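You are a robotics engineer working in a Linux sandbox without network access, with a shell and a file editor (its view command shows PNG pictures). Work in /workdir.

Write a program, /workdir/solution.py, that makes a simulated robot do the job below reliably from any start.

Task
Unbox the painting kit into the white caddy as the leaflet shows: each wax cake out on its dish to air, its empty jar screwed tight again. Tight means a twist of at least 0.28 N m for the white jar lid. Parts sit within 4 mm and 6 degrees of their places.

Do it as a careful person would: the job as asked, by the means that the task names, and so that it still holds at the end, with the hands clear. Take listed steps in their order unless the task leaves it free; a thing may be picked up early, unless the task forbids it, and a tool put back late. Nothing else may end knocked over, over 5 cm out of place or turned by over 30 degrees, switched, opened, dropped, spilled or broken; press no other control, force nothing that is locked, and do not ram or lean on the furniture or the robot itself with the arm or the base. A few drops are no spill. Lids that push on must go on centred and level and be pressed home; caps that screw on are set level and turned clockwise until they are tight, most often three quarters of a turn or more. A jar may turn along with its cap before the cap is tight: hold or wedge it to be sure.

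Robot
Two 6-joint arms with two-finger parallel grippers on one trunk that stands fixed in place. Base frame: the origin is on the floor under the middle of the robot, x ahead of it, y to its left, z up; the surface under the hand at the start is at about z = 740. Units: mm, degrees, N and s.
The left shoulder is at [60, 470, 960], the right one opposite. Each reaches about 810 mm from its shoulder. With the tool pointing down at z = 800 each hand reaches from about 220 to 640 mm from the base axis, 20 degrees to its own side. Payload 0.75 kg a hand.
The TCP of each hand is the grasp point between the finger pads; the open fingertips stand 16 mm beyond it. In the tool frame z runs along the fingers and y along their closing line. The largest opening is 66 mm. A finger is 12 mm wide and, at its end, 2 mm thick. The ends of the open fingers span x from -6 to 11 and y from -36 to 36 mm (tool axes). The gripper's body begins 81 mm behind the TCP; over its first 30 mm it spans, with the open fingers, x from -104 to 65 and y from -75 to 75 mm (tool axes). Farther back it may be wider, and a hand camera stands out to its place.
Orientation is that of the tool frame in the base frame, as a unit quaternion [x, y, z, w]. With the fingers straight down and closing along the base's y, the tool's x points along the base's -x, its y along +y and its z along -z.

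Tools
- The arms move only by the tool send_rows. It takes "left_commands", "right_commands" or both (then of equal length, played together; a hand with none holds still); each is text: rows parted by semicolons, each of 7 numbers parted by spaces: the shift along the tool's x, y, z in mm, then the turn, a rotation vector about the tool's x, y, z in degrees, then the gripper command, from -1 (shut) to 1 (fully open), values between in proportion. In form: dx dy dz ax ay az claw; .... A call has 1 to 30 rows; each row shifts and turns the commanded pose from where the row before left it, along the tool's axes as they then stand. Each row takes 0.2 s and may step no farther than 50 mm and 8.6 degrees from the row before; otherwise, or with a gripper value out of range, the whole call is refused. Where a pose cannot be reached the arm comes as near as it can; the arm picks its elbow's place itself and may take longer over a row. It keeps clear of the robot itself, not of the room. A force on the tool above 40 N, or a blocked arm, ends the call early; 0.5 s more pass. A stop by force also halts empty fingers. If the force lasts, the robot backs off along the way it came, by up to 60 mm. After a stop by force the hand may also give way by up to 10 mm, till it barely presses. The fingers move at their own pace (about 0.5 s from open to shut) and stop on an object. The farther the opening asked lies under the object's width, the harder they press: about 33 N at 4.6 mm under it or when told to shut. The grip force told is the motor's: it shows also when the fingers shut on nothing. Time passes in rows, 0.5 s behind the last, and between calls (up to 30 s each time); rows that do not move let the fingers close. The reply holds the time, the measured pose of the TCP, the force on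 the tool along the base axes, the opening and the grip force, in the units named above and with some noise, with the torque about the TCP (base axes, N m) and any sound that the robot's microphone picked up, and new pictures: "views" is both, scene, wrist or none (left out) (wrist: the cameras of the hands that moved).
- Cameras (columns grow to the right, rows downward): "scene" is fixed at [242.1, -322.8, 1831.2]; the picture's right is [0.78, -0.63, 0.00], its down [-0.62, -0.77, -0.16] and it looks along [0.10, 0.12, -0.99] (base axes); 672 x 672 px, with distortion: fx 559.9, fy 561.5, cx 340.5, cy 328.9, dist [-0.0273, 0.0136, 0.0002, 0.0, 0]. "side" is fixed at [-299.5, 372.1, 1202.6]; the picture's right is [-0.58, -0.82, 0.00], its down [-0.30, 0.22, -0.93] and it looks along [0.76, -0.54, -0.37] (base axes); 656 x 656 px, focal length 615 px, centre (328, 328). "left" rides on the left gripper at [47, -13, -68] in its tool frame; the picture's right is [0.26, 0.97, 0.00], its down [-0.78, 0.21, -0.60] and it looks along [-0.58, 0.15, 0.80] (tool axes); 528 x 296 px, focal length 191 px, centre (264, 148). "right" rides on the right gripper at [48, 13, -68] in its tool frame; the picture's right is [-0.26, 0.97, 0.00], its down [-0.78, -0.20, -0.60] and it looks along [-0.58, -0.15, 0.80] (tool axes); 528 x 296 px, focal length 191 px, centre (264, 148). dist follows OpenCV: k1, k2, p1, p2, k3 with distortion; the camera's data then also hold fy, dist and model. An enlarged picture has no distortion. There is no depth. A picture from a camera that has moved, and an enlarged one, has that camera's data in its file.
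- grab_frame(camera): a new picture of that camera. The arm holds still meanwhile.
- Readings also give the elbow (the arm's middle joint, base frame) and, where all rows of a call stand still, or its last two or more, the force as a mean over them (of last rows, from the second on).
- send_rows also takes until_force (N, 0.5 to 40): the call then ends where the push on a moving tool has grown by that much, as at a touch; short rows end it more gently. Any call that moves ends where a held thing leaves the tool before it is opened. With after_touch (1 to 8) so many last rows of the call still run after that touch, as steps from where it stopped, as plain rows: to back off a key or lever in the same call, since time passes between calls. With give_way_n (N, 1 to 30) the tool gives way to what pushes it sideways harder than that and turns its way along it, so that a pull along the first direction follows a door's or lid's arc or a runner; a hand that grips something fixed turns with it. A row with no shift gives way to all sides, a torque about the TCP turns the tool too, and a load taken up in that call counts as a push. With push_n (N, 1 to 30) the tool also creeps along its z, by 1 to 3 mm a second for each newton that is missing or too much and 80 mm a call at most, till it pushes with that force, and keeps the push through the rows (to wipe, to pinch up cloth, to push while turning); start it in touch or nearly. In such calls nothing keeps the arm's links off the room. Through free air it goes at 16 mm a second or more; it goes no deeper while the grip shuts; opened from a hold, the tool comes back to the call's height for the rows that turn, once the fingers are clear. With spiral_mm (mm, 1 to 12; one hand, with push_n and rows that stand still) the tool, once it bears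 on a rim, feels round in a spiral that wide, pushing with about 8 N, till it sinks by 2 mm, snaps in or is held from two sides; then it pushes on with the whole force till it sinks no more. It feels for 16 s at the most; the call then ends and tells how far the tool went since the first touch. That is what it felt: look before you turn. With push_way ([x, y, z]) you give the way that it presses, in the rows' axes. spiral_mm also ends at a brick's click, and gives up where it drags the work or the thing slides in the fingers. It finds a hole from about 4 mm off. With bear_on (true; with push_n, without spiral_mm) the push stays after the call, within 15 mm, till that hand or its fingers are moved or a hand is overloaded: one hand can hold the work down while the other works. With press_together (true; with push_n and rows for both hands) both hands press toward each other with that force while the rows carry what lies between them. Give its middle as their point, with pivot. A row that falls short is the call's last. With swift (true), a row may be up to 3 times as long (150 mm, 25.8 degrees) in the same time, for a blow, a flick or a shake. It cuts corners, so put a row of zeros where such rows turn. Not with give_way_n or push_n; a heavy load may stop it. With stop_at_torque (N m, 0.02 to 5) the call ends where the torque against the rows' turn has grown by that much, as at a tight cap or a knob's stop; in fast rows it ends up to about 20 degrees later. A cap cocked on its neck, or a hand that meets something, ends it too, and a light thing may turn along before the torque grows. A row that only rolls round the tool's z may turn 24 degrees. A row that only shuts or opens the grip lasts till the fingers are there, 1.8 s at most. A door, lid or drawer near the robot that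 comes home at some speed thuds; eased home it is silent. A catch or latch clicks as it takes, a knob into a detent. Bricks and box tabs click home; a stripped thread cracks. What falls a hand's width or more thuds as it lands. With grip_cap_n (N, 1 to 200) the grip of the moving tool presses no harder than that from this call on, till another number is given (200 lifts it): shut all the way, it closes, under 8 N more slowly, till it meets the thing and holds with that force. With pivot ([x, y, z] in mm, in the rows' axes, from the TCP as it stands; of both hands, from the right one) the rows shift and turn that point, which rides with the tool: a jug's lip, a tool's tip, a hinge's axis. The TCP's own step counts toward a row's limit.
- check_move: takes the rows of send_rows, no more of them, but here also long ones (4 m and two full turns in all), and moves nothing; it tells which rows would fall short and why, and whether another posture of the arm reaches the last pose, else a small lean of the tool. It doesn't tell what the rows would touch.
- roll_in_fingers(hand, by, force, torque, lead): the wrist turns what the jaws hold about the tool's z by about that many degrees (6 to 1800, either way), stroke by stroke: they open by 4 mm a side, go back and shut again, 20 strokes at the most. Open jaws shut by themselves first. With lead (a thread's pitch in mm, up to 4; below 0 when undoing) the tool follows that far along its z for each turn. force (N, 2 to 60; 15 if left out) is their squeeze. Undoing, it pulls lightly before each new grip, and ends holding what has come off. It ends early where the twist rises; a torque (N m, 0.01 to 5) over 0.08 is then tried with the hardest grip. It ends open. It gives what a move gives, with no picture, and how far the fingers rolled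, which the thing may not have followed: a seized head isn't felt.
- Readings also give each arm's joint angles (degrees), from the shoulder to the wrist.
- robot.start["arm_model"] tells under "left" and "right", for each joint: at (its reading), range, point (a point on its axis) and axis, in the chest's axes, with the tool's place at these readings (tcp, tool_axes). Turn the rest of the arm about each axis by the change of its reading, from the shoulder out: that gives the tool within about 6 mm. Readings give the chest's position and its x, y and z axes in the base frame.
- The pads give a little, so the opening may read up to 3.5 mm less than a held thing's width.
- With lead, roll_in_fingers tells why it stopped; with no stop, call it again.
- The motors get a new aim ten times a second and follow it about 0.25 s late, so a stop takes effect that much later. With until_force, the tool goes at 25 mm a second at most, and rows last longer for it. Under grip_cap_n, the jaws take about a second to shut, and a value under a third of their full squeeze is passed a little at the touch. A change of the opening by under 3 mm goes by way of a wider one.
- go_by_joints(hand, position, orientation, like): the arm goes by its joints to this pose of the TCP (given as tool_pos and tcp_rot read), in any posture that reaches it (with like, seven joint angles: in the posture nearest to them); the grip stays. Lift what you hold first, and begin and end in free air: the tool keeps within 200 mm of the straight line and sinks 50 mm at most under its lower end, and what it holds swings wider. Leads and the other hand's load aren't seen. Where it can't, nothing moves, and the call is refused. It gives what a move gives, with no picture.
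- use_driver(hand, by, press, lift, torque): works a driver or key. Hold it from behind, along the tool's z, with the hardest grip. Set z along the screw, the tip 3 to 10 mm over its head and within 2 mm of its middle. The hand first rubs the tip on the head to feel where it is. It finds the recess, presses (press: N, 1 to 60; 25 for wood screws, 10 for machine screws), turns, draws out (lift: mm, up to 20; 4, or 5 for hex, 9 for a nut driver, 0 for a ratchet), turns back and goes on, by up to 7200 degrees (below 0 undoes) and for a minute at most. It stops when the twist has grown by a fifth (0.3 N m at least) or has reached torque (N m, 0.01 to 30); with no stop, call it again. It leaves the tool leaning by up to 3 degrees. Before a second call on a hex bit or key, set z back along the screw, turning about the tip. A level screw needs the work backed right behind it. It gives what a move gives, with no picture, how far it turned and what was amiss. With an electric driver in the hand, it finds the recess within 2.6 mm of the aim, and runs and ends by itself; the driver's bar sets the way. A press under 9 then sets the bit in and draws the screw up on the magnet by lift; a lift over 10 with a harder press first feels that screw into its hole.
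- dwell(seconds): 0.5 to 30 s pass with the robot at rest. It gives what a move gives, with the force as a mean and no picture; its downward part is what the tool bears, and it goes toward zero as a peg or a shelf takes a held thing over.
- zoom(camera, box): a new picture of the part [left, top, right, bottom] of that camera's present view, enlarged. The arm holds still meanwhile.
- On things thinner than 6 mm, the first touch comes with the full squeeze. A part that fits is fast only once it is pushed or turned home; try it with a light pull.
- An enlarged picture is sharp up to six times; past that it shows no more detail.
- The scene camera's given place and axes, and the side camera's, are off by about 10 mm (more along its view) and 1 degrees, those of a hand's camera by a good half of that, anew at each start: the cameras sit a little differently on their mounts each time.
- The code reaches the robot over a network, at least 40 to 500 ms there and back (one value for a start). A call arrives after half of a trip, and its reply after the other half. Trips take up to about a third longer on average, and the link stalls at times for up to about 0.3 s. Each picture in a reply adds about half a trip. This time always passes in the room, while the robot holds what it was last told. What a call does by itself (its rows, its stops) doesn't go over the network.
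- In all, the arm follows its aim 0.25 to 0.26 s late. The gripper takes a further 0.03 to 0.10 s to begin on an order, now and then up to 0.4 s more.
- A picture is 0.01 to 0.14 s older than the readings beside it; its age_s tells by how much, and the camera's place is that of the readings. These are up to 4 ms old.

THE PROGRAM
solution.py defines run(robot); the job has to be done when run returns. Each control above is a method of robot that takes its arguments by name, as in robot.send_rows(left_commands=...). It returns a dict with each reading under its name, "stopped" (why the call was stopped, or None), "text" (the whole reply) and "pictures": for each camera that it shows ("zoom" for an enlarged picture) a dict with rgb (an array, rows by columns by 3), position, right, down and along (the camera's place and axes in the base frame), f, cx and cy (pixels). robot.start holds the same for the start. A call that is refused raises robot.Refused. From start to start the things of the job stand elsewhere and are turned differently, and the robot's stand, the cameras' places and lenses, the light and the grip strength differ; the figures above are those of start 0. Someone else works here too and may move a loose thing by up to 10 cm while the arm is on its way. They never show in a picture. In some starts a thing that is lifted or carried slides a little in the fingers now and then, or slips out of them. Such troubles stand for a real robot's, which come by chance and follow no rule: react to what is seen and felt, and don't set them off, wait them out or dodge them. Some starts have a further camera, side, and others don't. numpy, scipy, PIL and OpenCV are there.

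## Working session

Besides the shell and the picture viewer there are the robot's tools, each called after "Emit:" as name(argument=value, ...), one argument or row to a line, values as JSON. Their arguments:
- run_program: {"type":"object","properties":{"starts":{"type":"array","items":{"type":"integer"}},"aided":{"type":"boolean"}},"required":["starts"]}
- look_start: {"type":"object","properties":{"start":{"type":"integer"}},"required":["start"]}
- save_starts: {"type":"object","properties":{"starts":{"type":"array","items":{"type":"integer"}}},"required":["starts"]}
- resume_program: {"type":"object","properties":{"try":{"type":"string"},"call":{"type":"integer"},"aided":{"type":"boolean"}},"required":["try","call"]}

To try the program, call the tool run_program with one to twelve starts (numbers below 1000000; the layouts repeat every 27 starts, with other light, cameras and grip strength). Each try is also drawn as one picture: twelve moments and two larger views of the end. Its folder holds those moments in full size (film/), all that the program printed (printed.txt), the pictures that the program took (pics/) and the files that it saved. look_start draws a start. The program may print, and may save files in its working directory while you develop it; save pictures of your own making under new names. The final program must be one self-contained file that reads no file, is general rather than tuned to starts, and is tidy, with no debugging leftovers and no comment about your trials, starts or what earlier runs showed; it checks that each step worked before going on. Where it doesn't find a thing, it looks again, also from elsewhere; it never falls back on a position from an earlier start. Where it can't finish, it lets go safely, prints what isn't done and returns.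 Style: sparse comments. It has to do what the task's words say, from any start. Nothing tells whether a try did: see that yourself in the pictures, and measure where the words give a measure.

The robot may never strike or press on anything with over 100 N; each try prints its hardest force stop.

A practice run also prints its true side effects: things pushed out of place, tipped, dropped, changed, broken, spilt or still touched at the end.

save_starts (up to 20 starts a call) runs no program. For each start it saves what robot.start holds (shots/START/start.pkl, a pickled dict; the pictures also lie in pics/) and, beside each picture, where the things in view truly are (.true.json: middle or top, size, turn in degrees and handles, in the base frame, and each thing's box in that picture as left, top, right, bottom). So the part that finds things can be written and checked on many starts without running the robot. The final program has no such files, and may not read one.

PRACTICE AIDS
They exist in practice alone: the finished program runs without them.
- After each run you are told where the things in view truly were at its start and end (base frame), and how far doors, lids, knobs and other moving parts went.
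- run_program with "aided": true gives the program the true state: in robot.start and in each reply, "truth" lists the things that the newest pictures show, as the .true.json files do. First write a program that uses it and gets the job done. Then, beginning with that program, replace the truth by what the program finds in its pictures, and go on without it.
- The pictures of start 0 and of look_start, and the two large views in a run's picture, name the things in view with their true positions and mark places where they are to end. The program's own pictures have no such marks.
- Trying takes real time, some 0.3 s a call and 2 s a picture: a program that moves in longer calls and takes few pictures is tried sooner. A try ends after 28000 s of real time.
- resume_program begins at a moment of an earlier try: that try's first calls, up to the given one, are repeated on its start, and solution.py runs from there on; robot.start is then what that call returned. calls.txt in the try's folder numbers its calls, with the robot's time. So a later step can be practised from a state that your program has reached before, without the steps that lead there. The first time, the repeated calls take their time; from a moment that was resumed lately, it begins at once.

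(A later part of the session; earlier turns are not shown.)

```bash
cd /workdir; cat $(ls -d runs/* | tail -1)/out.txt
```

```text
sync t 0.9 p [-194.6   242.1  1071.29] lead [ 0.03 -0.29  0.03 -0.05 -0.02  0.01] F [-0.7 -0.9  2.3] [-0.01  0.    0.02] w 66.0 (None, [])
sync t 1.8 p [-109.39  -54.8  1036.2 ] lead [ 0.04 -0.25 -0.01 -0.1   0.06 -0.05] F [0.2 0.9 1.5] [0.   0.01 0.02] w 66.0 (None, [])
park t 6.1 p [-419.   -47.   973.6] lead [ 0.21 -0.92 -0.15 -0.04  0.05 -0.04] F [-0.6  4.7  0.8] [-0.15 -0.05 -0.02] w 66.0 (None, [])
mount True [ 3.53 -6.32 -0.53  0.09  0.13  0.12]
fix True [ 3.44  2.52 -0.58  0.42  0.69 -2.65]
fix True [ 0.01  0.22  0.46 -0.15 -0.02 -0.08]
fix True [-1.16  0.16  0.06 -0.04  0.04  0.04]
fix True [ 1.16  0.05  0.55  0.2  -0.21  0.01]
fix True [-0.39  0.43  0.19  0.03  0.03  0.07]
[ 2.46 -0.93  0.42 -0.02  0.01  0.24 -0.17 -0.06  0.34  0.43  0.45 -3.03  0.   -0.   -0.01 -0.12 -0.13 -0.    0.09 -0.08 -0.1  -0.02  0.08  3.48 -6.29 -0.56  0.1   0.17  0.13 -0.04  0.2   0.16  0.02
  0.03  0.03]
settle [-0.4 -0.   2.4] [ 1.4 -2.   4.7] [-1.   0.3  1.2] [ 1.2 -0.9  4.3] [-0.29 -0.45 -0.07]
settle [ 1.6 -1.7 13.3] [ 1.5 -0.9 11.6] [ 2.9 -2.1 13.7] [ 1.4 -0.8 11. ] [-0.91 -1.01  0.06]
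settle [ 0.5 -0.4  3.2] [-0.6  0.8  0.9] [0.  0.7 2.2] [ 0.  -0.8  2.7] [-0.41 -0.31 -0.18]
settle [ 1.8 -2.7 13.7] [ 3.3 -3.4 13.5] [ 0.6 -0.5 10. ] [ 1.6 -2.3 10.6] [-1.2  -0.89 -0.13]
settle [ 1.2 -1.3  2.1] [ 0.8 -0.6  2.3] [ 0.3 -0.2  1.3] [ 1.7 -2.4  5. ] [-0.42 -0.41 -0.04]
settle [ 2.6 -3.5 12.2] [ 1.4 -0.6  9.2] [ 1.  -0.9  8.2] [ 0.9 -0.7  7.8] [-0.51 -0.7   0.14]
[[-0.08 -1.06 -0.65  0.   -0.26  0.  ]
 [ 0.14 -0.25  0.38 -0.01  0.06  0.22]]
down775 t 78.3 p [-149.7   150.99  773.6 ] lead [ 0.15 -0.57 -0.34  0.23 -0.62 -0.16] F [-4.1  6.3  1.7] [0.12 0.04 0.  ] w 20.0 (None, [])
down769 t 79.9 p [-150.78  151.79  767.42] lead [ 0.15 -0.39  0.01  0.05 -0.47 -0.04] F [-1.2  0.9  2.2] [ 0.14  0.04 -0.01] w 20.0 (None, [])
down767 t 80.8 p [-150.07  150.5   765.62] lead [ 0.15 -0.54 -0.4   0.06 -0.48 -0.08] F [-1.5  3.7  2.1] [0.13 0.1  0.  ] w 20.0 (None, [])
down765 t 81.7 p [-149.97  150.71  764.92] lead [ 0.17 -1.11  0.25  0.06 -0.53 -0.07] F [ 1.6 -2.4  0.3] [0.13 0.11 0.  ] w 20.0 (None, [])
down763 t 82.6 p [-149.96  150.5   764.71] lead [ 0.15 -0.06  0.05  0.09 -0.42 -0.06] F [ 1.9 -2.3 11.9] [ 0.26  0.02 -0.02] w 19.8 (None, [])
down761 t 84.2 p [-150.06  150.4   764.71] lead [ 0.15  0.14 -0.69  0.05 -0.64 -0.05] F [-4.2  7.4  7.6] [ 0.18  0.02 -0.03] w 20.2 (None, [])
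down759 t 85.7 p [-150.06  150.21  764.71] lead [ 0.14  0.34 -0.65  0.05 -0.84 -0.16] F [-5.7 10.8 13.1] [ 0.24  0.03 -0.01] w 20.5 (None, [])
up t 92.3 p [-151.44  152.96  782.11] lead [ 0.14 -2.15 -0.15  0.   -0.12 -0.06] F [ 4.8 -7.6 -2.7] [ 0.1   0.1  -0.04] w 20.0 
until t 95.5 p [-151.67  152.01  764.85] lead [ 0.05  1.48 -0.97  0.08 -2.    0.18] F [ 2.4 -4.4  4.5] [0.1  0.2  0.03] w 19.8 ("stopped in row 10 (left hand): the force on the tool changed by as much as was asked; the commanded pose now lies on the row's line, as far along as the tool got", ["stopped in row 10 (left hand): the force on the tool changed by as much as was asked; the commanded pose now lies on the row's line, as far along as the tool got"])
zero t 96.4 p [-151.67  152.01  764.85] lead [ 0.05  1.48 -0.97  0.08 -2.    0.18] F [ 1.3 -3.7  3.5] [ 0.11  0.15 -0.01] w 20.0 (None, [])
raw up t 98.4 p [-151.13  150.32  796.36] lead [-0.02 -1.48 -0.31 -0.05  0.1   0.02] F [ 0.9  0.1 -3.7] [-0.1  -0.11 -0.01] w 20.0 (None, [])
sync t 99.3 p [-151.65  152.13  793.39] lead [ 0.02 -0.32  0.    0.08 -0.27  0.12] F [ 0.8 -0.8  1.7] [0.11 0.04 0.01] w 20.0 (None, [])
up t 104.0 p [-151.12  150.74  787.41] lead [-0.09 -1.74 -0.63 -0.18  0.03  0.37] F [-0.6  1.4 -2.4] [-0.12 -0.09  0.  ] w 20.0 
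until2 t 107.6 p [-151.57  151.8   764.77] lead [-0.06  1.51 -1.06 -0.23 -1.84  0.22] F [ 2.5 -2.7  1.7] [-0.07 -0.1   0.02] w 20.0 ("stopped in row 11 (left hand): the force on the tool changed by as much as was asked; the commanded pose now lies on the row's line, as far along as the tool got", ["stopped in row 11 (left hand): the force on the tool changed by as much as was asked; the commanded pose now lies on the row's line, as far along as the tool got"])
sync t 108.5 p [-151.77  152.29  764.68] lead [-0.01 -0.01 -0.01  0.05 -0.13  0.08] F [0.9 0.9 7.9] [ 0.05  0.07 -0.01] w 20.0 (None, [])
up t 110.3 p [-150.92  151.66  782.83] lead [-0.02 -2.23 -0.66  0.01  0.25 -0.15] F [ 1.6 -3.4 -2.3] [-0.05 -0.07  0.  ] w 20.0 
```

```bash
cd /workdir && ls && ls runs runs/009_start0 runs/009_start0/pics | head -100 && wc -l src/*.py exp/*.py
```

```text
build.sh
exp
pics
runs
shots
solution.py
src
start0
tmp
runs:
003_start1
004_start4
005_start2
005_start6
006_start2
006_start6
007_start0
007_start1
007_start3
008_start0
009_start0

runs/009_start0:
calls.txt
film
film.png
log.pkl
out.txt
pics
printed.txt
solution.py

runs/009_start0/pics:
000_left.json
000_left.png
000_right.json
000_right.png
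000_scene.json
000_scene.png
000_side.json
000_side.png
007_zoom.json
007_zoom.png
009_zoom.json
009_zoom.png
012_left.json
012_left.png
014_left.json
014_left.png
017_left.json
017_left.png
019_left.json
019_left.png
022_left.json
022_left.png
054_left.json
054_left.png
062_left.json
062_left.png
097_left.json
097_left.png
098_zoom.json
098_zoom.png
100_left.json
100_left.png
101_zoom.json
101_zoom.png
104_left.json
104_left.png
105_zoom.json
105_zoom.png
107_left.json
107_left.png
108_zoom.json
108_zoom.png
111_scene.json
111_scene.png
   90 src/a_geom.py
  201 src/b_edges.py
  130 src/c_model.py
  105 src/d_kin.py
  243 src/e_arm.py
   44 exp/base0.py
   47 exp/dbg.py
   26 exp/e1.py
   24 exp/e2.py
   15 exp/e3.py
   34 exp/e4.py
  959 total
```

```bash
cd /workdir && cat src/a_geom.py src/b_edges.py
```

```text
import cv2
import numpy as np
from scipy import ndimage
from scipy.optimize import least_squares
from scipy.spatial.transform import Rotation

X, Y, Z = np.eye(3)
DOWN = np.diag([-1.0, 1.0, -1.0])
SIDE = {"left": 1.0, "right": -1.0}


class Trouble(Exception):
    """A step did not work out."""


def vec(*a):
    return np.array(a, float)


def norm(v):
    return float(np.linalg.norm(v))


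def unit(v):
    v = np.asarray(v, float)
    return v / (np.linalg.norm(v, axis=-1, keepdims=True) + 1e-12)


def rot(v):
    """Rotation matrix of a rotation vector in degrees."""
    return cv2.Rodrigues(np.radians(np.asarray(v, float)))[0]


def rotvec(R):
    return np.degrees(Rotation.from_matrix(R).as_rotvec())


def angle(a, b):
    return float(np.degrees(np.arccos(np.clip(unit(a) @ unit(b), -1, 1))))


def swing(a, b):
    """The least rotation that takes direction a to direction b."""
    axis = np.cross(unit(a), unit(b))
    return rot(unit(axis if norm(axis) > 1e-9 else across(a)[0]) * angle(a, b))


def across(a):
    u = unit(np.cross(a, X if abs(unit(a)[0]) < 0.8 else Y))
    return u, np.cross(unit(a), u)


def wrap(deg, period=360.0):
    return (deg + period / 2) % period - period / 2


def heading(v):
    return float(np.degrees(np.arctan2(v[1], v[0])))


def flat(deg):
    return vec(np.cos(np.radians(deg)), np.sin(np.radians(deg)), 0)


class Pose:
    def __init__(self, p=(0, 0, 0), R=None):
        self.p = np.array(p, float)
        self.R = np.eye(3) if R is None else np.array(R, float)

    def __mul__(self, other):
        return Pose(self.p + self.R @ other.p, self.R @ other.R)

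    def __call__(self, points):
        return np.asarray(points, float) @ self.R.T + self.p

    def inv(self):
        return Pose(-self.R.T @ self.p, self.R.T)

    def shifted(self, d):
        return Pose(self.p + d, self.R)

    def nudged(self, x):
        """Shifted by x[:3] and turned in place by x[3:], both along the outer frame's axes."""
        return Pose(self.p + x[:3], rot(x[3:6]) @ self.R)

    def minus(self, other):
        return np.r_[self.p - other.p, rotvec(self.R @ other.R.T)]

    def toward(self, other, t):
        return self.nudged(other.minus(self) * t)


# ---------------------------------------------------------------- pictures and edge fitting

WHITE = vec(225, 225, 220)
WOOD = vec(190, 155, 100)
CREAM = vec(215, 200, 175)
PURPLE = vec(85, 58, 110)
LILAC = vec(175, 135, 195)
BLACK = vec(35, 35, 35)
SHADE = vec(140, 140, 135)
RING = {"pink": vec(240, 140, 185), "blue": vec(65, 105, 205)}
PLASTIC = {"pink": vec(235, 115, 165), "blue": vec(35, 85, 200)}
WAX = {"pink": vec(240, 110, 115), "blue": vec(70, 140, 215)}


class View:
    """A picture without distortion; pose takes camera axes (right, down, along) to the base frame."""

    def __init__(self, pic):
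        rgb = np.ascontiguousarray(pic["rgb"])
        self.f, self.c = float(pic["f"]), vec(pic["cx"] - 0.5, pic["cy"] - 0.5)
        if pic.get("dist") is not None:
            K = np.array([[self.f, 0, self.c[0]], [0, pic.get("fy", self.f), self.c[1]], [0, 0, 1]])
            square = K.copy()
            square[1, 1] = self.f
            rgb = cv2.undistort(rgb, K, np.asarray(pic["dist"], float), None, square)
        self.img = rgb.astype(np.float32)
        self.size = vec(rgb.shape[1], rgb.shape[0])
        u, _, vt = np.linalg.svd(np.stack([pic["right"], pic["down"], pic["along"]], 1))
        self.told = Pose(pic["position"], u @ vt)
        self.pose = self.told
        self.hidden = None

    def project(self, points, pose=None):
        pose = pose or self.pose
        d = (np.asarray(points, float) - pose.p) @ pose.R
        return d[..., :2] / np.maximum(d[..., 2:], 1e-3) * self.f + self.c

    def ray(self, uv):
        d = (np.asarray(uv, float) - self.c) / self.f
        return unit(np.concatenate([d, np.ones(d.shape[:-1] + (1,))], -1) @ self.pose.R.T)

    def at_height(self, uv, z):
        d = self.ray(uv)
        return self.pose.p + d * ((z - self.pose.p[2]) / np.minimum(d[..., 2:], -1e-3))

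    def inside(self, uv, margin=3):
        return ((uv > margin) & (uv < self.size - 1 - margin)).all(-1)

    def sample(self, uv, img=None):
        uv = np.clip(np.asarray(uv), -1e4, 1e4).astype(np.float32)
        grid = uv if uv.ndim == 3 else uv.reshape(-1, 1, 2)
        out = cv2.remap(self.img if img is None else img, grid, None, cv2.INTER_LINEAR, borderMode=cv2.BORDER_REPLICATE)
        return out if uv.ndim == 3 else out[:, 0]

    def scale(self, point):
        """Pixels per millimetre at a point."""
        return self.f / max((np.asarray(point) - self.pose.p) @ self.pose.R[:, 2], 1.0)


class Edges:
    """Points on edges, with tangent t, outward direction n and the step in log colour along n."""

    def __init__(self, p, t, n, step, tag=0):
        self.p = np.asarray(p, float).reshape(-1, 3)
        self.t, self.n, self.step = (np.broadcast_to(a, self.p.shape).astype(float) for a in (t, n, step))
        self.tag = np.broadcast_to(tag, len(self.p)).copy()

    def __len__(self):
        return len(self.p)

    def __getitem__(self, k):
        return Edges(self.p[k], self.t[k], self.n[k], self.step[k], self.tag[k])

    def __add__(self, other):
        return join([self, other])

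    def moved(self, pose):
        return Edges(pose(self.p), self.t @ pose.R.T, self.n @ pose.R.T, self.step, self.tag)


def join(parts):
    return Edges(*(np.concatenate([getattr(e, k) for e in parts]) for k in ("p", "t", "n", "step", "tag")))


def contrast(inner, outer):
    """Colour step across an edge; with no outer colour, any step will do."""
    return np.zeros(3) if outer is None else np.log((outer + 10) / (inner + 10))


def circle(centre, radius, inner, outer, count=32, tag=0, axis=Z):
    u, v = across(axis)
    a = np.arange(count)[:, None] * 2 * np.pi / count
    n = np.cos(a) * u + np.sin(a) * v
    return Edges(np.asarray(centre) + radius * n, np.cross(unit(axis), n), n, contrast(inner, outer), tag)


def segment(a, b, out, inner, outer, count, tag=0):
    a, b = np.asarray(a, float), np.asarray(b, float)
    s = (np.arange(count)[:, None] + 1.0) / (count + 1)
    return Edges(a + s * (b - a), unit(b - a), out, contrast(inner, outer), tag)


def rectangle(centre, hx, hy, inner, outer, gap=5.0, tag=0, trim=0.0):
    parts = []
    for out, along, reach, half in ((X, Y, hx, hy), (-X, Y, hx, hy), (Y, X, hy, hx), (-Y, X, hy, hx)):
        mid, half = np.asarray(centre) + out * reach, half - trim
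        parts.append(segment(mid - along * half, mid + along * half, out, inner, outer, max(3, int(2 * half / gap)), tag))
    return join(parts)


def image_normals(view, e, pose=None):
    uv = view.project(e.p, pose)
    t = unit(view.project(e.p + 0.2 * e.t, pose) - uv)
    n = np.stack([t[:, 1], -t[:, 0]], 1)
    n *= np.where(((view.project(e.p + 0.2 * e.n, pose) - uv) * n).sum(1) < 0, -1, 1)[:, None]
    return uv, t, n


def match_edges(view, e, reach, pose=None):
    """For each model edge point, the best edge across it: image point, normal, weight, and whether it is in view."""
    uv, t, n = image_normals(view, e, pose)
    s = np.arange(-np.ceil(reach) - 3, np.ceil(reach) + 3.01, 0.5)
    line = uv[:, None] + s[None, :, None] * n[:, None]
    profile = sum(view.sample(line + k * t[:, None]) for k in (-1, 0, 1)) / 3
    level = np.log(profile + 10)
    step = level[:, 6:] - level[:, :-6]
    want = unit(e.step)[:, None]
    along = (step * want).sum(2)
    rest = step - along[..., None] * want
    stray = np.linalg.norm(rest - 0.6 * rest.mean(2, keepdims=True), axis=2)
    size = np.linalg.norm(e.step, axis=1)[:, None]
    sharp = np.linalg.norm(profile[:, 5:-1] - profile[:, 1:-5], axis=2)
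    free = np.linalg.norm(step, axis=2)
    score = np.where(size > 0, np.minimum(along, 1.3 * size) - 0.7 * stray, np.minimum(free, 0.5))
    peak = np.zeros_like(sharp, bool)
    peak[:, 1:-1] = (sharp[:, 1:-1] >= sharp[:, :-2]) & (sharp[:, 1:-1] > sharp[:, 2:])
    s = s[3:-3]
    peak &= np.abs(s) <= reach + 0.5
    if view.hidden is not None:
        peak &= view.sample(line[:, 3:-3], view.hidden) < 0.5
    rated = np.where(peak, score * (1 - 0.5 * (s / (reach + 1)) ** 2), -1)
    k, rows = np.clip(rated.argmax(1), 1, len(s) - 2), np.arange(len(e))
    a, b, c = sharp[rows, k - 1], sharp[rows, k], sharp[rows, k + 1]
    offset = s[k] + 0.5 * np.clip(0.5 * (a - c) / np.minimum(a - 2 * b + c, -1e-6), -1, 1)
    seen = view.inside(uv, 4)
    if view.hidden is not None:
        seen &= view.sample(uv, view.hidden) < 0.5
    weight = np.clip(score[rows, k] / np.maximum(0.4 * size[:, 0], 0.12), 0, 1) * (rated[rows, k] > 0.05) * seen
    return uv + offset[:, None] * n, n, weight, seen


class Fit:
    """Result of fit_edges: parameters, their covariance, and the share of the edges in view that were found."""

    def __init__(self, x, info, found, seen, tags, misses):
        self.x, self.info, self.cov = x, info, np.linalg.inv(info)
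        self.found, self.seen, self.tags, self.misses = found, seen, tags, misses
        self.count = int(found.sum())
        self.share = self.count / max(seen.sum(), 1)

    def share_of(self, *tags):
        mine = np.isin(self.tags, tags) & self.seen
        return (self.found & mine).sum() / max(mine.sum(), 1)


def fit_edges(scene, x, spread, reaches=(6, 4, 2.5, 2), prior=None, noise=1.2):
    """Adjusts x till the edges lie on those of the pictures; scene(x) lists (view, edges, camera pose, in sight)."""
    x = np.array(x, float)
    centre = x.copy() if prior is None else np.asarray(prior, float)
    spread = np.asarray(spread, float)
    pull = np.diag(spread ** -2.0) if spread.ndim == 1 else np.linalg.inv(spread)

    def points(x):
        return np.concatenate([v.project(e.p, pose) for v, e, pose, _ in scene(x)])

    for reach in reaches:
        now = scene(x)
        found = [match_edges(v, e, reach, pose) for v, e, pose, _ in now]
        target, n, weight, seen = (np.concatenate(a) for a in zip(*found))
        sight = np.concatenate([np.broadcast_to(s, len(e)) for _, e, _, s in now])
        weight, seen, uv = weight * sight, seen & sight, points(x)
        J = np.stack([((points(x + 0.02 * d) - uv) * n).sum(1) / 0.02 for d in np.eye(len(x))], 1)
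        gap = ((target - uv) * n).sum(1)
        dx = np.zeros(len(x))
        for width in np.geomspace(reach, max(0.2 * reach, 0.6), 6):
            w = weight / (1 + ((gap - J @ dx) / width) ** 2) ** 2 / noise ** 2
            info = J.T @ (J * w[:, None]) + pull
            dx = np.linalg.solve(info, J.T @ (w * gap) + pull @ (centre - x))
        x = x + dx
    misses = gap - J @ dx
    return Fit(x, info, (weight > 0.3) & (np.abs(misses) < 1.2), seen, np.concatenate([e.tag for _, e, _, _ in now]), misses)


def behind_box(points, eye, low, high):
    d = eye - points
    d = np.where(np.abs(d) < 1e-9, 1e-9, d)
    a, b = (low - points) / d, (high - points) / d
    near, far = np.minimum(a, b).max(1), np.maximum(a, b).min(1)
    return (far > np.maximum(near, 0)) & (near < 1)
```

```bash
cd /workdir && cat src/c_model.py src/d_kin.py
```

```text
# ---------------------------------------------------------------- the fixed things
# The work frame has its origin under the caddy's middle, x toward its tall rail, and the base frame's heights.

TABLE, BOARD, FLOOR, RIM, DECK, RAIL = 740.0, 749.0, 753.0, 769.0, 765.0, 801.0
COLOUR_SIDE = {"pink": 1.0, "blue": -1.0}
DISH = {c: vec(-61, 36 * s, DECK) for c, s in COLOUR_SIDE.items()}
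TUBE_HOLE = {c: vec(65, 105 * s, RAIL) for c, s in COLOUR_SIDE.items()}
PEN_HOLE = {c: vec(65, 52 * s, RAIL) for c, s in COLOUR_SIDE.items()}
WELLS = [vec(-61, 105 * s, DECK) for s in (1, -1)]
BEDS = [vec(-1, 62 * s, DECK) for s in (1, -1)]
SLOT = vec(65, 0, RAIL)
DISH_DEPTH, WELL_DEPTH, BED_DEPTH, TUBE_DEPTH = 4.0, 8.0, 5.0, 25.0
CARTONS = [vec(-25, 282 * s, 0) for s in (1, -1)]
CARTON_HALF, BOARD_MIDDLE, BOARD_HALF = (138.0, 108.0), vec(-25, 0, 0), (160.0, 400.0)
RINGS = [(c, place[c], r) for c in COLOUR_SIDE for place, r in ((DISH, 17.0), (TUBE_HOLE, 13.4), (PEN_HOLE, 6.9))]
CADDY_BOXES = [(vec(-90, -135, BOARD), vec(90, 135, DECK)), (vec(45, -135, BOARD), vec(90, 135, RAIL))]


def sides(half):
    return (X, Y, half[0], half[1]), (-X, Y, half[0], half[1]), (Y, X, half[1], half[0]), (-Y, X, half[1], half[0])


def caddy_edges():
    parts = [rectangle(SLOT, 3.25, 5.75, BLACK, WHITE, 1.5), rectangle(vec(67.5, 0, RAIL), 22.5, 135, WHITE, None, 6)]
    for colour, centre, r in RINGS:
        count = int(2 * r) + 16
        parts += [circle(centre + 0.3 * Z, r + 4.3, RING[colour], WHITE, count, 1),
                  circle(centre + 0.3 * Z, r + 0.9, WHITE, RING[colour], count, 2)]
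    for s, well, bed in zip((1, -1), WELLS, BEDS):
        parts += [circle(well, 19.85, SHADE, WHITE, 36, 3), rectangle(bed, 25.2, 45.2, SHADE, WHITE, 5, 4),
                  segment((-90, 135 * s, DECK), (45, 135 * s, DECK), s * Y, WHITE, None, 22)]
    return join(parts + [segment((-90, -135, DECK), (-90, 135, DECK), -X, WHITE, None, 44)])


CADDY_EDGES = caddy_edges()


def carton_edges(eye):
    """The outlines of the cartons' walls as seen from eye."""
    parts = []
    for centre in CARTONS:
        for out, along, reach, half in sides(CARTON_HALF):
            for face, inset, foot, colour in ((out, 0.0, (0.0, 750.6), WOOD), (-out, 3.1, (4.8, FLOOR), CREAM)):
                p = centre + out * (reach - inset - 1.4 * (face @ out)) + Z * (RIM - 1.3)
                k = unit(np.cross(along, eye - p))
                p = p + 1.4 * k * np.sign(k @ face)
                low = centre + out * (reach - foot[0]) + Z * foot[1]
                if (eye - low) @ face > 0:
                    p = low
                parts.append(segment(p - along * (half - 14), p + along * (half - 14), face, PURPLE, colour, 22, 5))
    return join(parts)


def board_edges(eye):
    parts = []
    for out, along, reach, half in sides(BOARD_HALF):
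        p = BOARD_MIDDLE + out * reach + Z * (BOARD - 0.9)
        e = segment(p - along * half, p + along * half, out, WOOD, vec(175, 190, 185), int(half / 8), 6)
        parts.append(e if (eye - p) @ out < 0 else e[:0])
    return join(parts)


def in_sight(points, eye):
    boxes = [(low + 0.6, high - 0.6) for low, high in CADDY_BOXES]
    for centre in CARTONS:
        for out, along, reach, half in sides(CARTON_HALF):
            mid, size = centre + out * (reach - 1.5), np.abs(out) * 0.1 + along * half
            boxes.append((mid - size + Z * 751, mid + size + Z * (RIM - 2)))
    return ~np.any([behind_box(points, eye, low, high) for low, high in boxes], 0)


def fixed_edges(view, margin=-40):
    """The fixed things' edges that the view should show."""
    eye = view.pose.p
    e = join([CADDY_EDGES, carton_edges(eye), board_edges(eye)])
    e = e[view.inside(view.project(e.p), margin) & ((e.p - eye) @ view.pose.R[:, 2] > 25)]
    e = e[(e.tag != 2) | (view.f / np.linalg.norm(e.p - eye, axis=1) > 2.2)]
    return e[in_sight(e.p, eye)]


def colour_marks():
    """Points on the coloured rings and on the cartons' walls, by colour."""
    marks = {c: np.vstack([circle(p, r + 2.6, WHITE, None, 16).p for k, p, r in RINGS if k == c]) for c in COLOUR_SIDE}
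    marks["purple"] = np.vstack([rectangle(c + Z * 762, 136, 106, WHITE, None, 16).p for c in CARTONS])
    return marks


MARKS = colour_marks()


def chroma(img):
    level = np.log(cv2.GaussianBlur(img, (0, 0), 0.7) + 12)
    return level[..., 0] - level[..., 1], level[..., 2] - level[..., 1], level.mean(2)


def mark_maps(img):
    red, blue, light = chroma(img)
    red, blue = red - np.median(red) + 0.05, blue - np.median(blue) - 0.08
    return {"pink": np.clip((np.minimum(red - 0.12, blue + 0.02)) / 0.1, 0, 1) * (light > 4.6) * (blue < red),
            "blue": np.clip((blue - red - 0.3) / 0.2, 0, 1) * (blue > 0.1),
            "purple": np.clip(np.minimum(blue - 0.05, red - 0.08) / 0.1, 0, 1) * (light < 4.8)}


def fit_camera(view, spread, reaches=(6, 4, 2.5, 2), start=None):
    """Fits a nudge of the view's pose to the fixed things."""
    e, base = fixed_edges(view), view.pose
    if len(e) < 10:
        return None
    return fit_edges(lambda x: [(view, e, base.nudged(x), True)], np.zeros(6) if start is None else start, spread, reaches, np.zeros(6))


def search_camera(view, spread, turn=8.0):
    """As fit_camera, for a view whose pose may be off by several degrees."""
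    maps = {k: np.sqrt(cv2.GaussianBlur(m.astype(np.float32), (0, 0), 0.014 * view.f)) for k, m in mark_maps(view.img).items()}
    grid = np.arange(-turn, turn + 0.1, turn / 5)
    turns = np.stack(np.meshgrid(grid, grid, grid), -1).reshape(-1, 3)
    Rs = Rotation.from_rotvec(np.radians(turns)).as_matrix() @ view.pose.R
    score = np.zeros(len(turns))
    for name, points in MARKS.items():
        d = np.einsum("nj,kji->kni", points - view.pose.p, Rs)
        uv = d[..., :2] / np.maximum(d[..., 2:], 1e-3) * view.f + view.c
        score += (view.sample(uv, maps[name]) * view.inside(uv)).sum(1)
    fits = []
    for _ in range(5):
        best = turns[score.argmax()]
        score[np.linalg.norm(turns - best, axis=1) < 0.4 * turn] = -1
        fits.append(fit_camera(view, spread, (9, 7, 5, 4, 3, 2, 2), np.r_[0, 0, 0, best]))
    return max((f for f in fits if f), key=lambda f: f.count, default=None)


# ---------------------------------------------------------------- kinematics and the hand's shape

UPPER, ELBOW_BEND, FORE, HAND = 305.94, 11.25, 300.0, 200.0
Q_LOW, Q_HIGH = vec(-175, -104, 2, -175, -105, -175), vec(175, 70, 178, 175, 126, 175)
TIP, PAD_X = 16.0, 3.3
MASSES = (0.8, 0.7, 0.7)


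def about_y(deg):
    c, s = np.cos(np.radians(deg)), np.sin(np.radians(deg))
    return np.array([[c, 0, s], [0, 1, 0], [-s, 0, c]])


def about_z(deg):
    c, s = np.cos(np.radians(deg)), np.sin(np.radians(deg))
    return np.array([[c, -s, 0], [s, c, 0], [0, 0, 1]])


def shoulder(side):
    return vec(60, 470 * side, 960)


def chain(side, q, stretch=(0.0, 0.0)):
    """Tool pose, elbow, wrist and the joints' axes at the six joint angles q."""
    waist = about_z(-side * q[0])
    elbow = shoulder(side) + waist @ about_y(q[1] + ELBOW_BEND)[:, 2] * (UPPER + stretch[0])
    fore = waist @ about_y(q[1] + q[2])
    wrist = elbow + fore[:, 2] * (FORE + stretch[1])
    rolled = fore @ about_z(-side * q[3])
    R = rolled @ about_y(q[4]) @ about_z(-side * q[5])
    axes = np.array([-side * Z, waist[:, 1], waist[:, 1], -side * fore[:, 2], rolled[:, 1], -side * R[:, 2]])
    return Pose(wrist + R[:, 2] * HAND, R), elbow, wrist, axes


def jacobian(side, q):
    """Tool shift (mm) and turn (degrees) for each degree of each joint."""
    tool, elbow, wrist, axes = chain(side, q)
    levers = tool.p - np.array([shoulder(side)] * 2 + [elbow] + [wrist] * 3)
    return np.vstack([np.radians(np.cross(axes, levers)).T, axes.T])


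def gravity_torques(side, q):
    tool, elbow, wrist, axes = chain(side, q)
    base = shoulder(side)
    weights = [(1, base + 0.7 * (elbow - base)), (2, elbow + 0.6 * (wrist - elbow)), (5, tool((-8, 0, -110)))]
    pivots = [base, base, elbow, wrist, wrist, wrist]
    return vec(*[sum(axes[j] @ np.cross(at - pivots[j], -Z) * m * 0.0098 for m, (last, at) in zip(MASSES, weights) if last >= j)
                 for j in range(6)])


def inverse(side, pose, near=None):
    """Joint angles for a tool pose, elbow up, or None; near picks the wrist's branch."""
    d = pose.p - pose.R[:, 2] * HAND - shoulder(side)
    length = norm(d)
    if not 130 < length < UPPER + FORE - 0.3:
        return None
    q0 = -side * heading(d)
    lift = np.degrees(np.arccos((UPPER ** 2 + length ** 2 - FORE ** 2) / (2 * UPPER * length)))
    bend = np.degrees(np.arccos((length ** 2 - UPPER ** 2 - FORE ** 2) / (2 * UPPER * FORE)))
    q1, q2 = np.degrees(np.arccos(d[2] / length)) - lift - ELBOW_BEND, bend + ELBOW_BEND
    W = (about_z(-side * q0) @ about_y(q1 + q2)).T @ pose.R
    q4 = np.degrees(np.arccos(np.clip(W[2, 2], -1, 1)))
    q3, q5 = -side * np.degrees(np.arctan2(W[1, 2], W[0, 2])), -side * np.degrees(np.arctan2(W[2, 1], -W[2, 0]))
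    q = vec(q0, q1, q2, q3, q4, q5)
    flipped = vec(q0, q1, q2, wrap(q3 + 180), -q4, wrap(q5 + 180))
    if near is not None and abs(wrap(flipped[3] - near[3])) + abs(q4 + near[4]) < abs(wrap(q3 - near[3])) + abs(q4 - near[4]):
        q = flipped
    if near is not None:
        q[[3, 5]] = near[[3, 5]] + wrap(q[[3, 5]] - near[[3, 5]])
    return q


def finger_point(s, width, x, y, back):
    """A point of finger s, y out from its inner face and back from its tip, in the tool frame."""
    return vec(x, s * (width / 2 + y + 0.097 * back), TIP - back)


def finger_edges(width, eye, length=26.0):
    parts = []
    for s in (1, -1):
        near, far, outer = (finger_point(s, width, x, y, 0) for x, y in ((8.3, 0), (-1.65, 0), (8.3, 1.55)))
        parts += [segment(outer, finger_point(s, width, 8.3 + 0.195 * length, 1.55 + 0.354 * length, length),
                          X + s * Y, BLACK, WHITE, 24), segment(near, outer, X + Z, BLACK, WHITE, 2)]
        if s * eye[1] < width / 2 - 3:
            parts += [segment(near, far, -s * Y, BLACK, WHITE, 8),
                      segment(far, finger_point(s, width, -1.65 - 0.355 * length, 0, length), -s * Y, BLACK, WHITE, 24)]
    return join(parts)


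def finger_section(s, width, back):
    thick = np.interp(back, (0, 38, 55, 75), (1.6, 15.5, 30, 34))
    near, far = 8.3 + 0.2 * back + np.interp(back, (38, 55), (0, 3)), -1.7 - 0.355 * min(back, 50)
    inner = -0.097 * back * (back > 45)
    return np.array([finger_point(s, width, x, y, back) for x in (near, far) for y in (inner, thick)])


def finger_mask(view, tool, width, grow=3):
    mask = np.zeros(view.img.shape[:2], np.uint8)
    for s in (1, -1):
        for a, b in ((0, 38), (38, 55), (55, 68)):
            uv = view.project(tool(np.vstack([finger_section(s, width, a), finger_section(s, width, b)])))
            cv2.fillConvexPoly(mask, cv2.convexHull(np.clip(uv, -3000, 3000).round().astype(np.int32)), 1)
    return cv2.dilate(mask, np.ones((2 * grow + 1,) * 2, np.uint8)).astype(np.float32)
```

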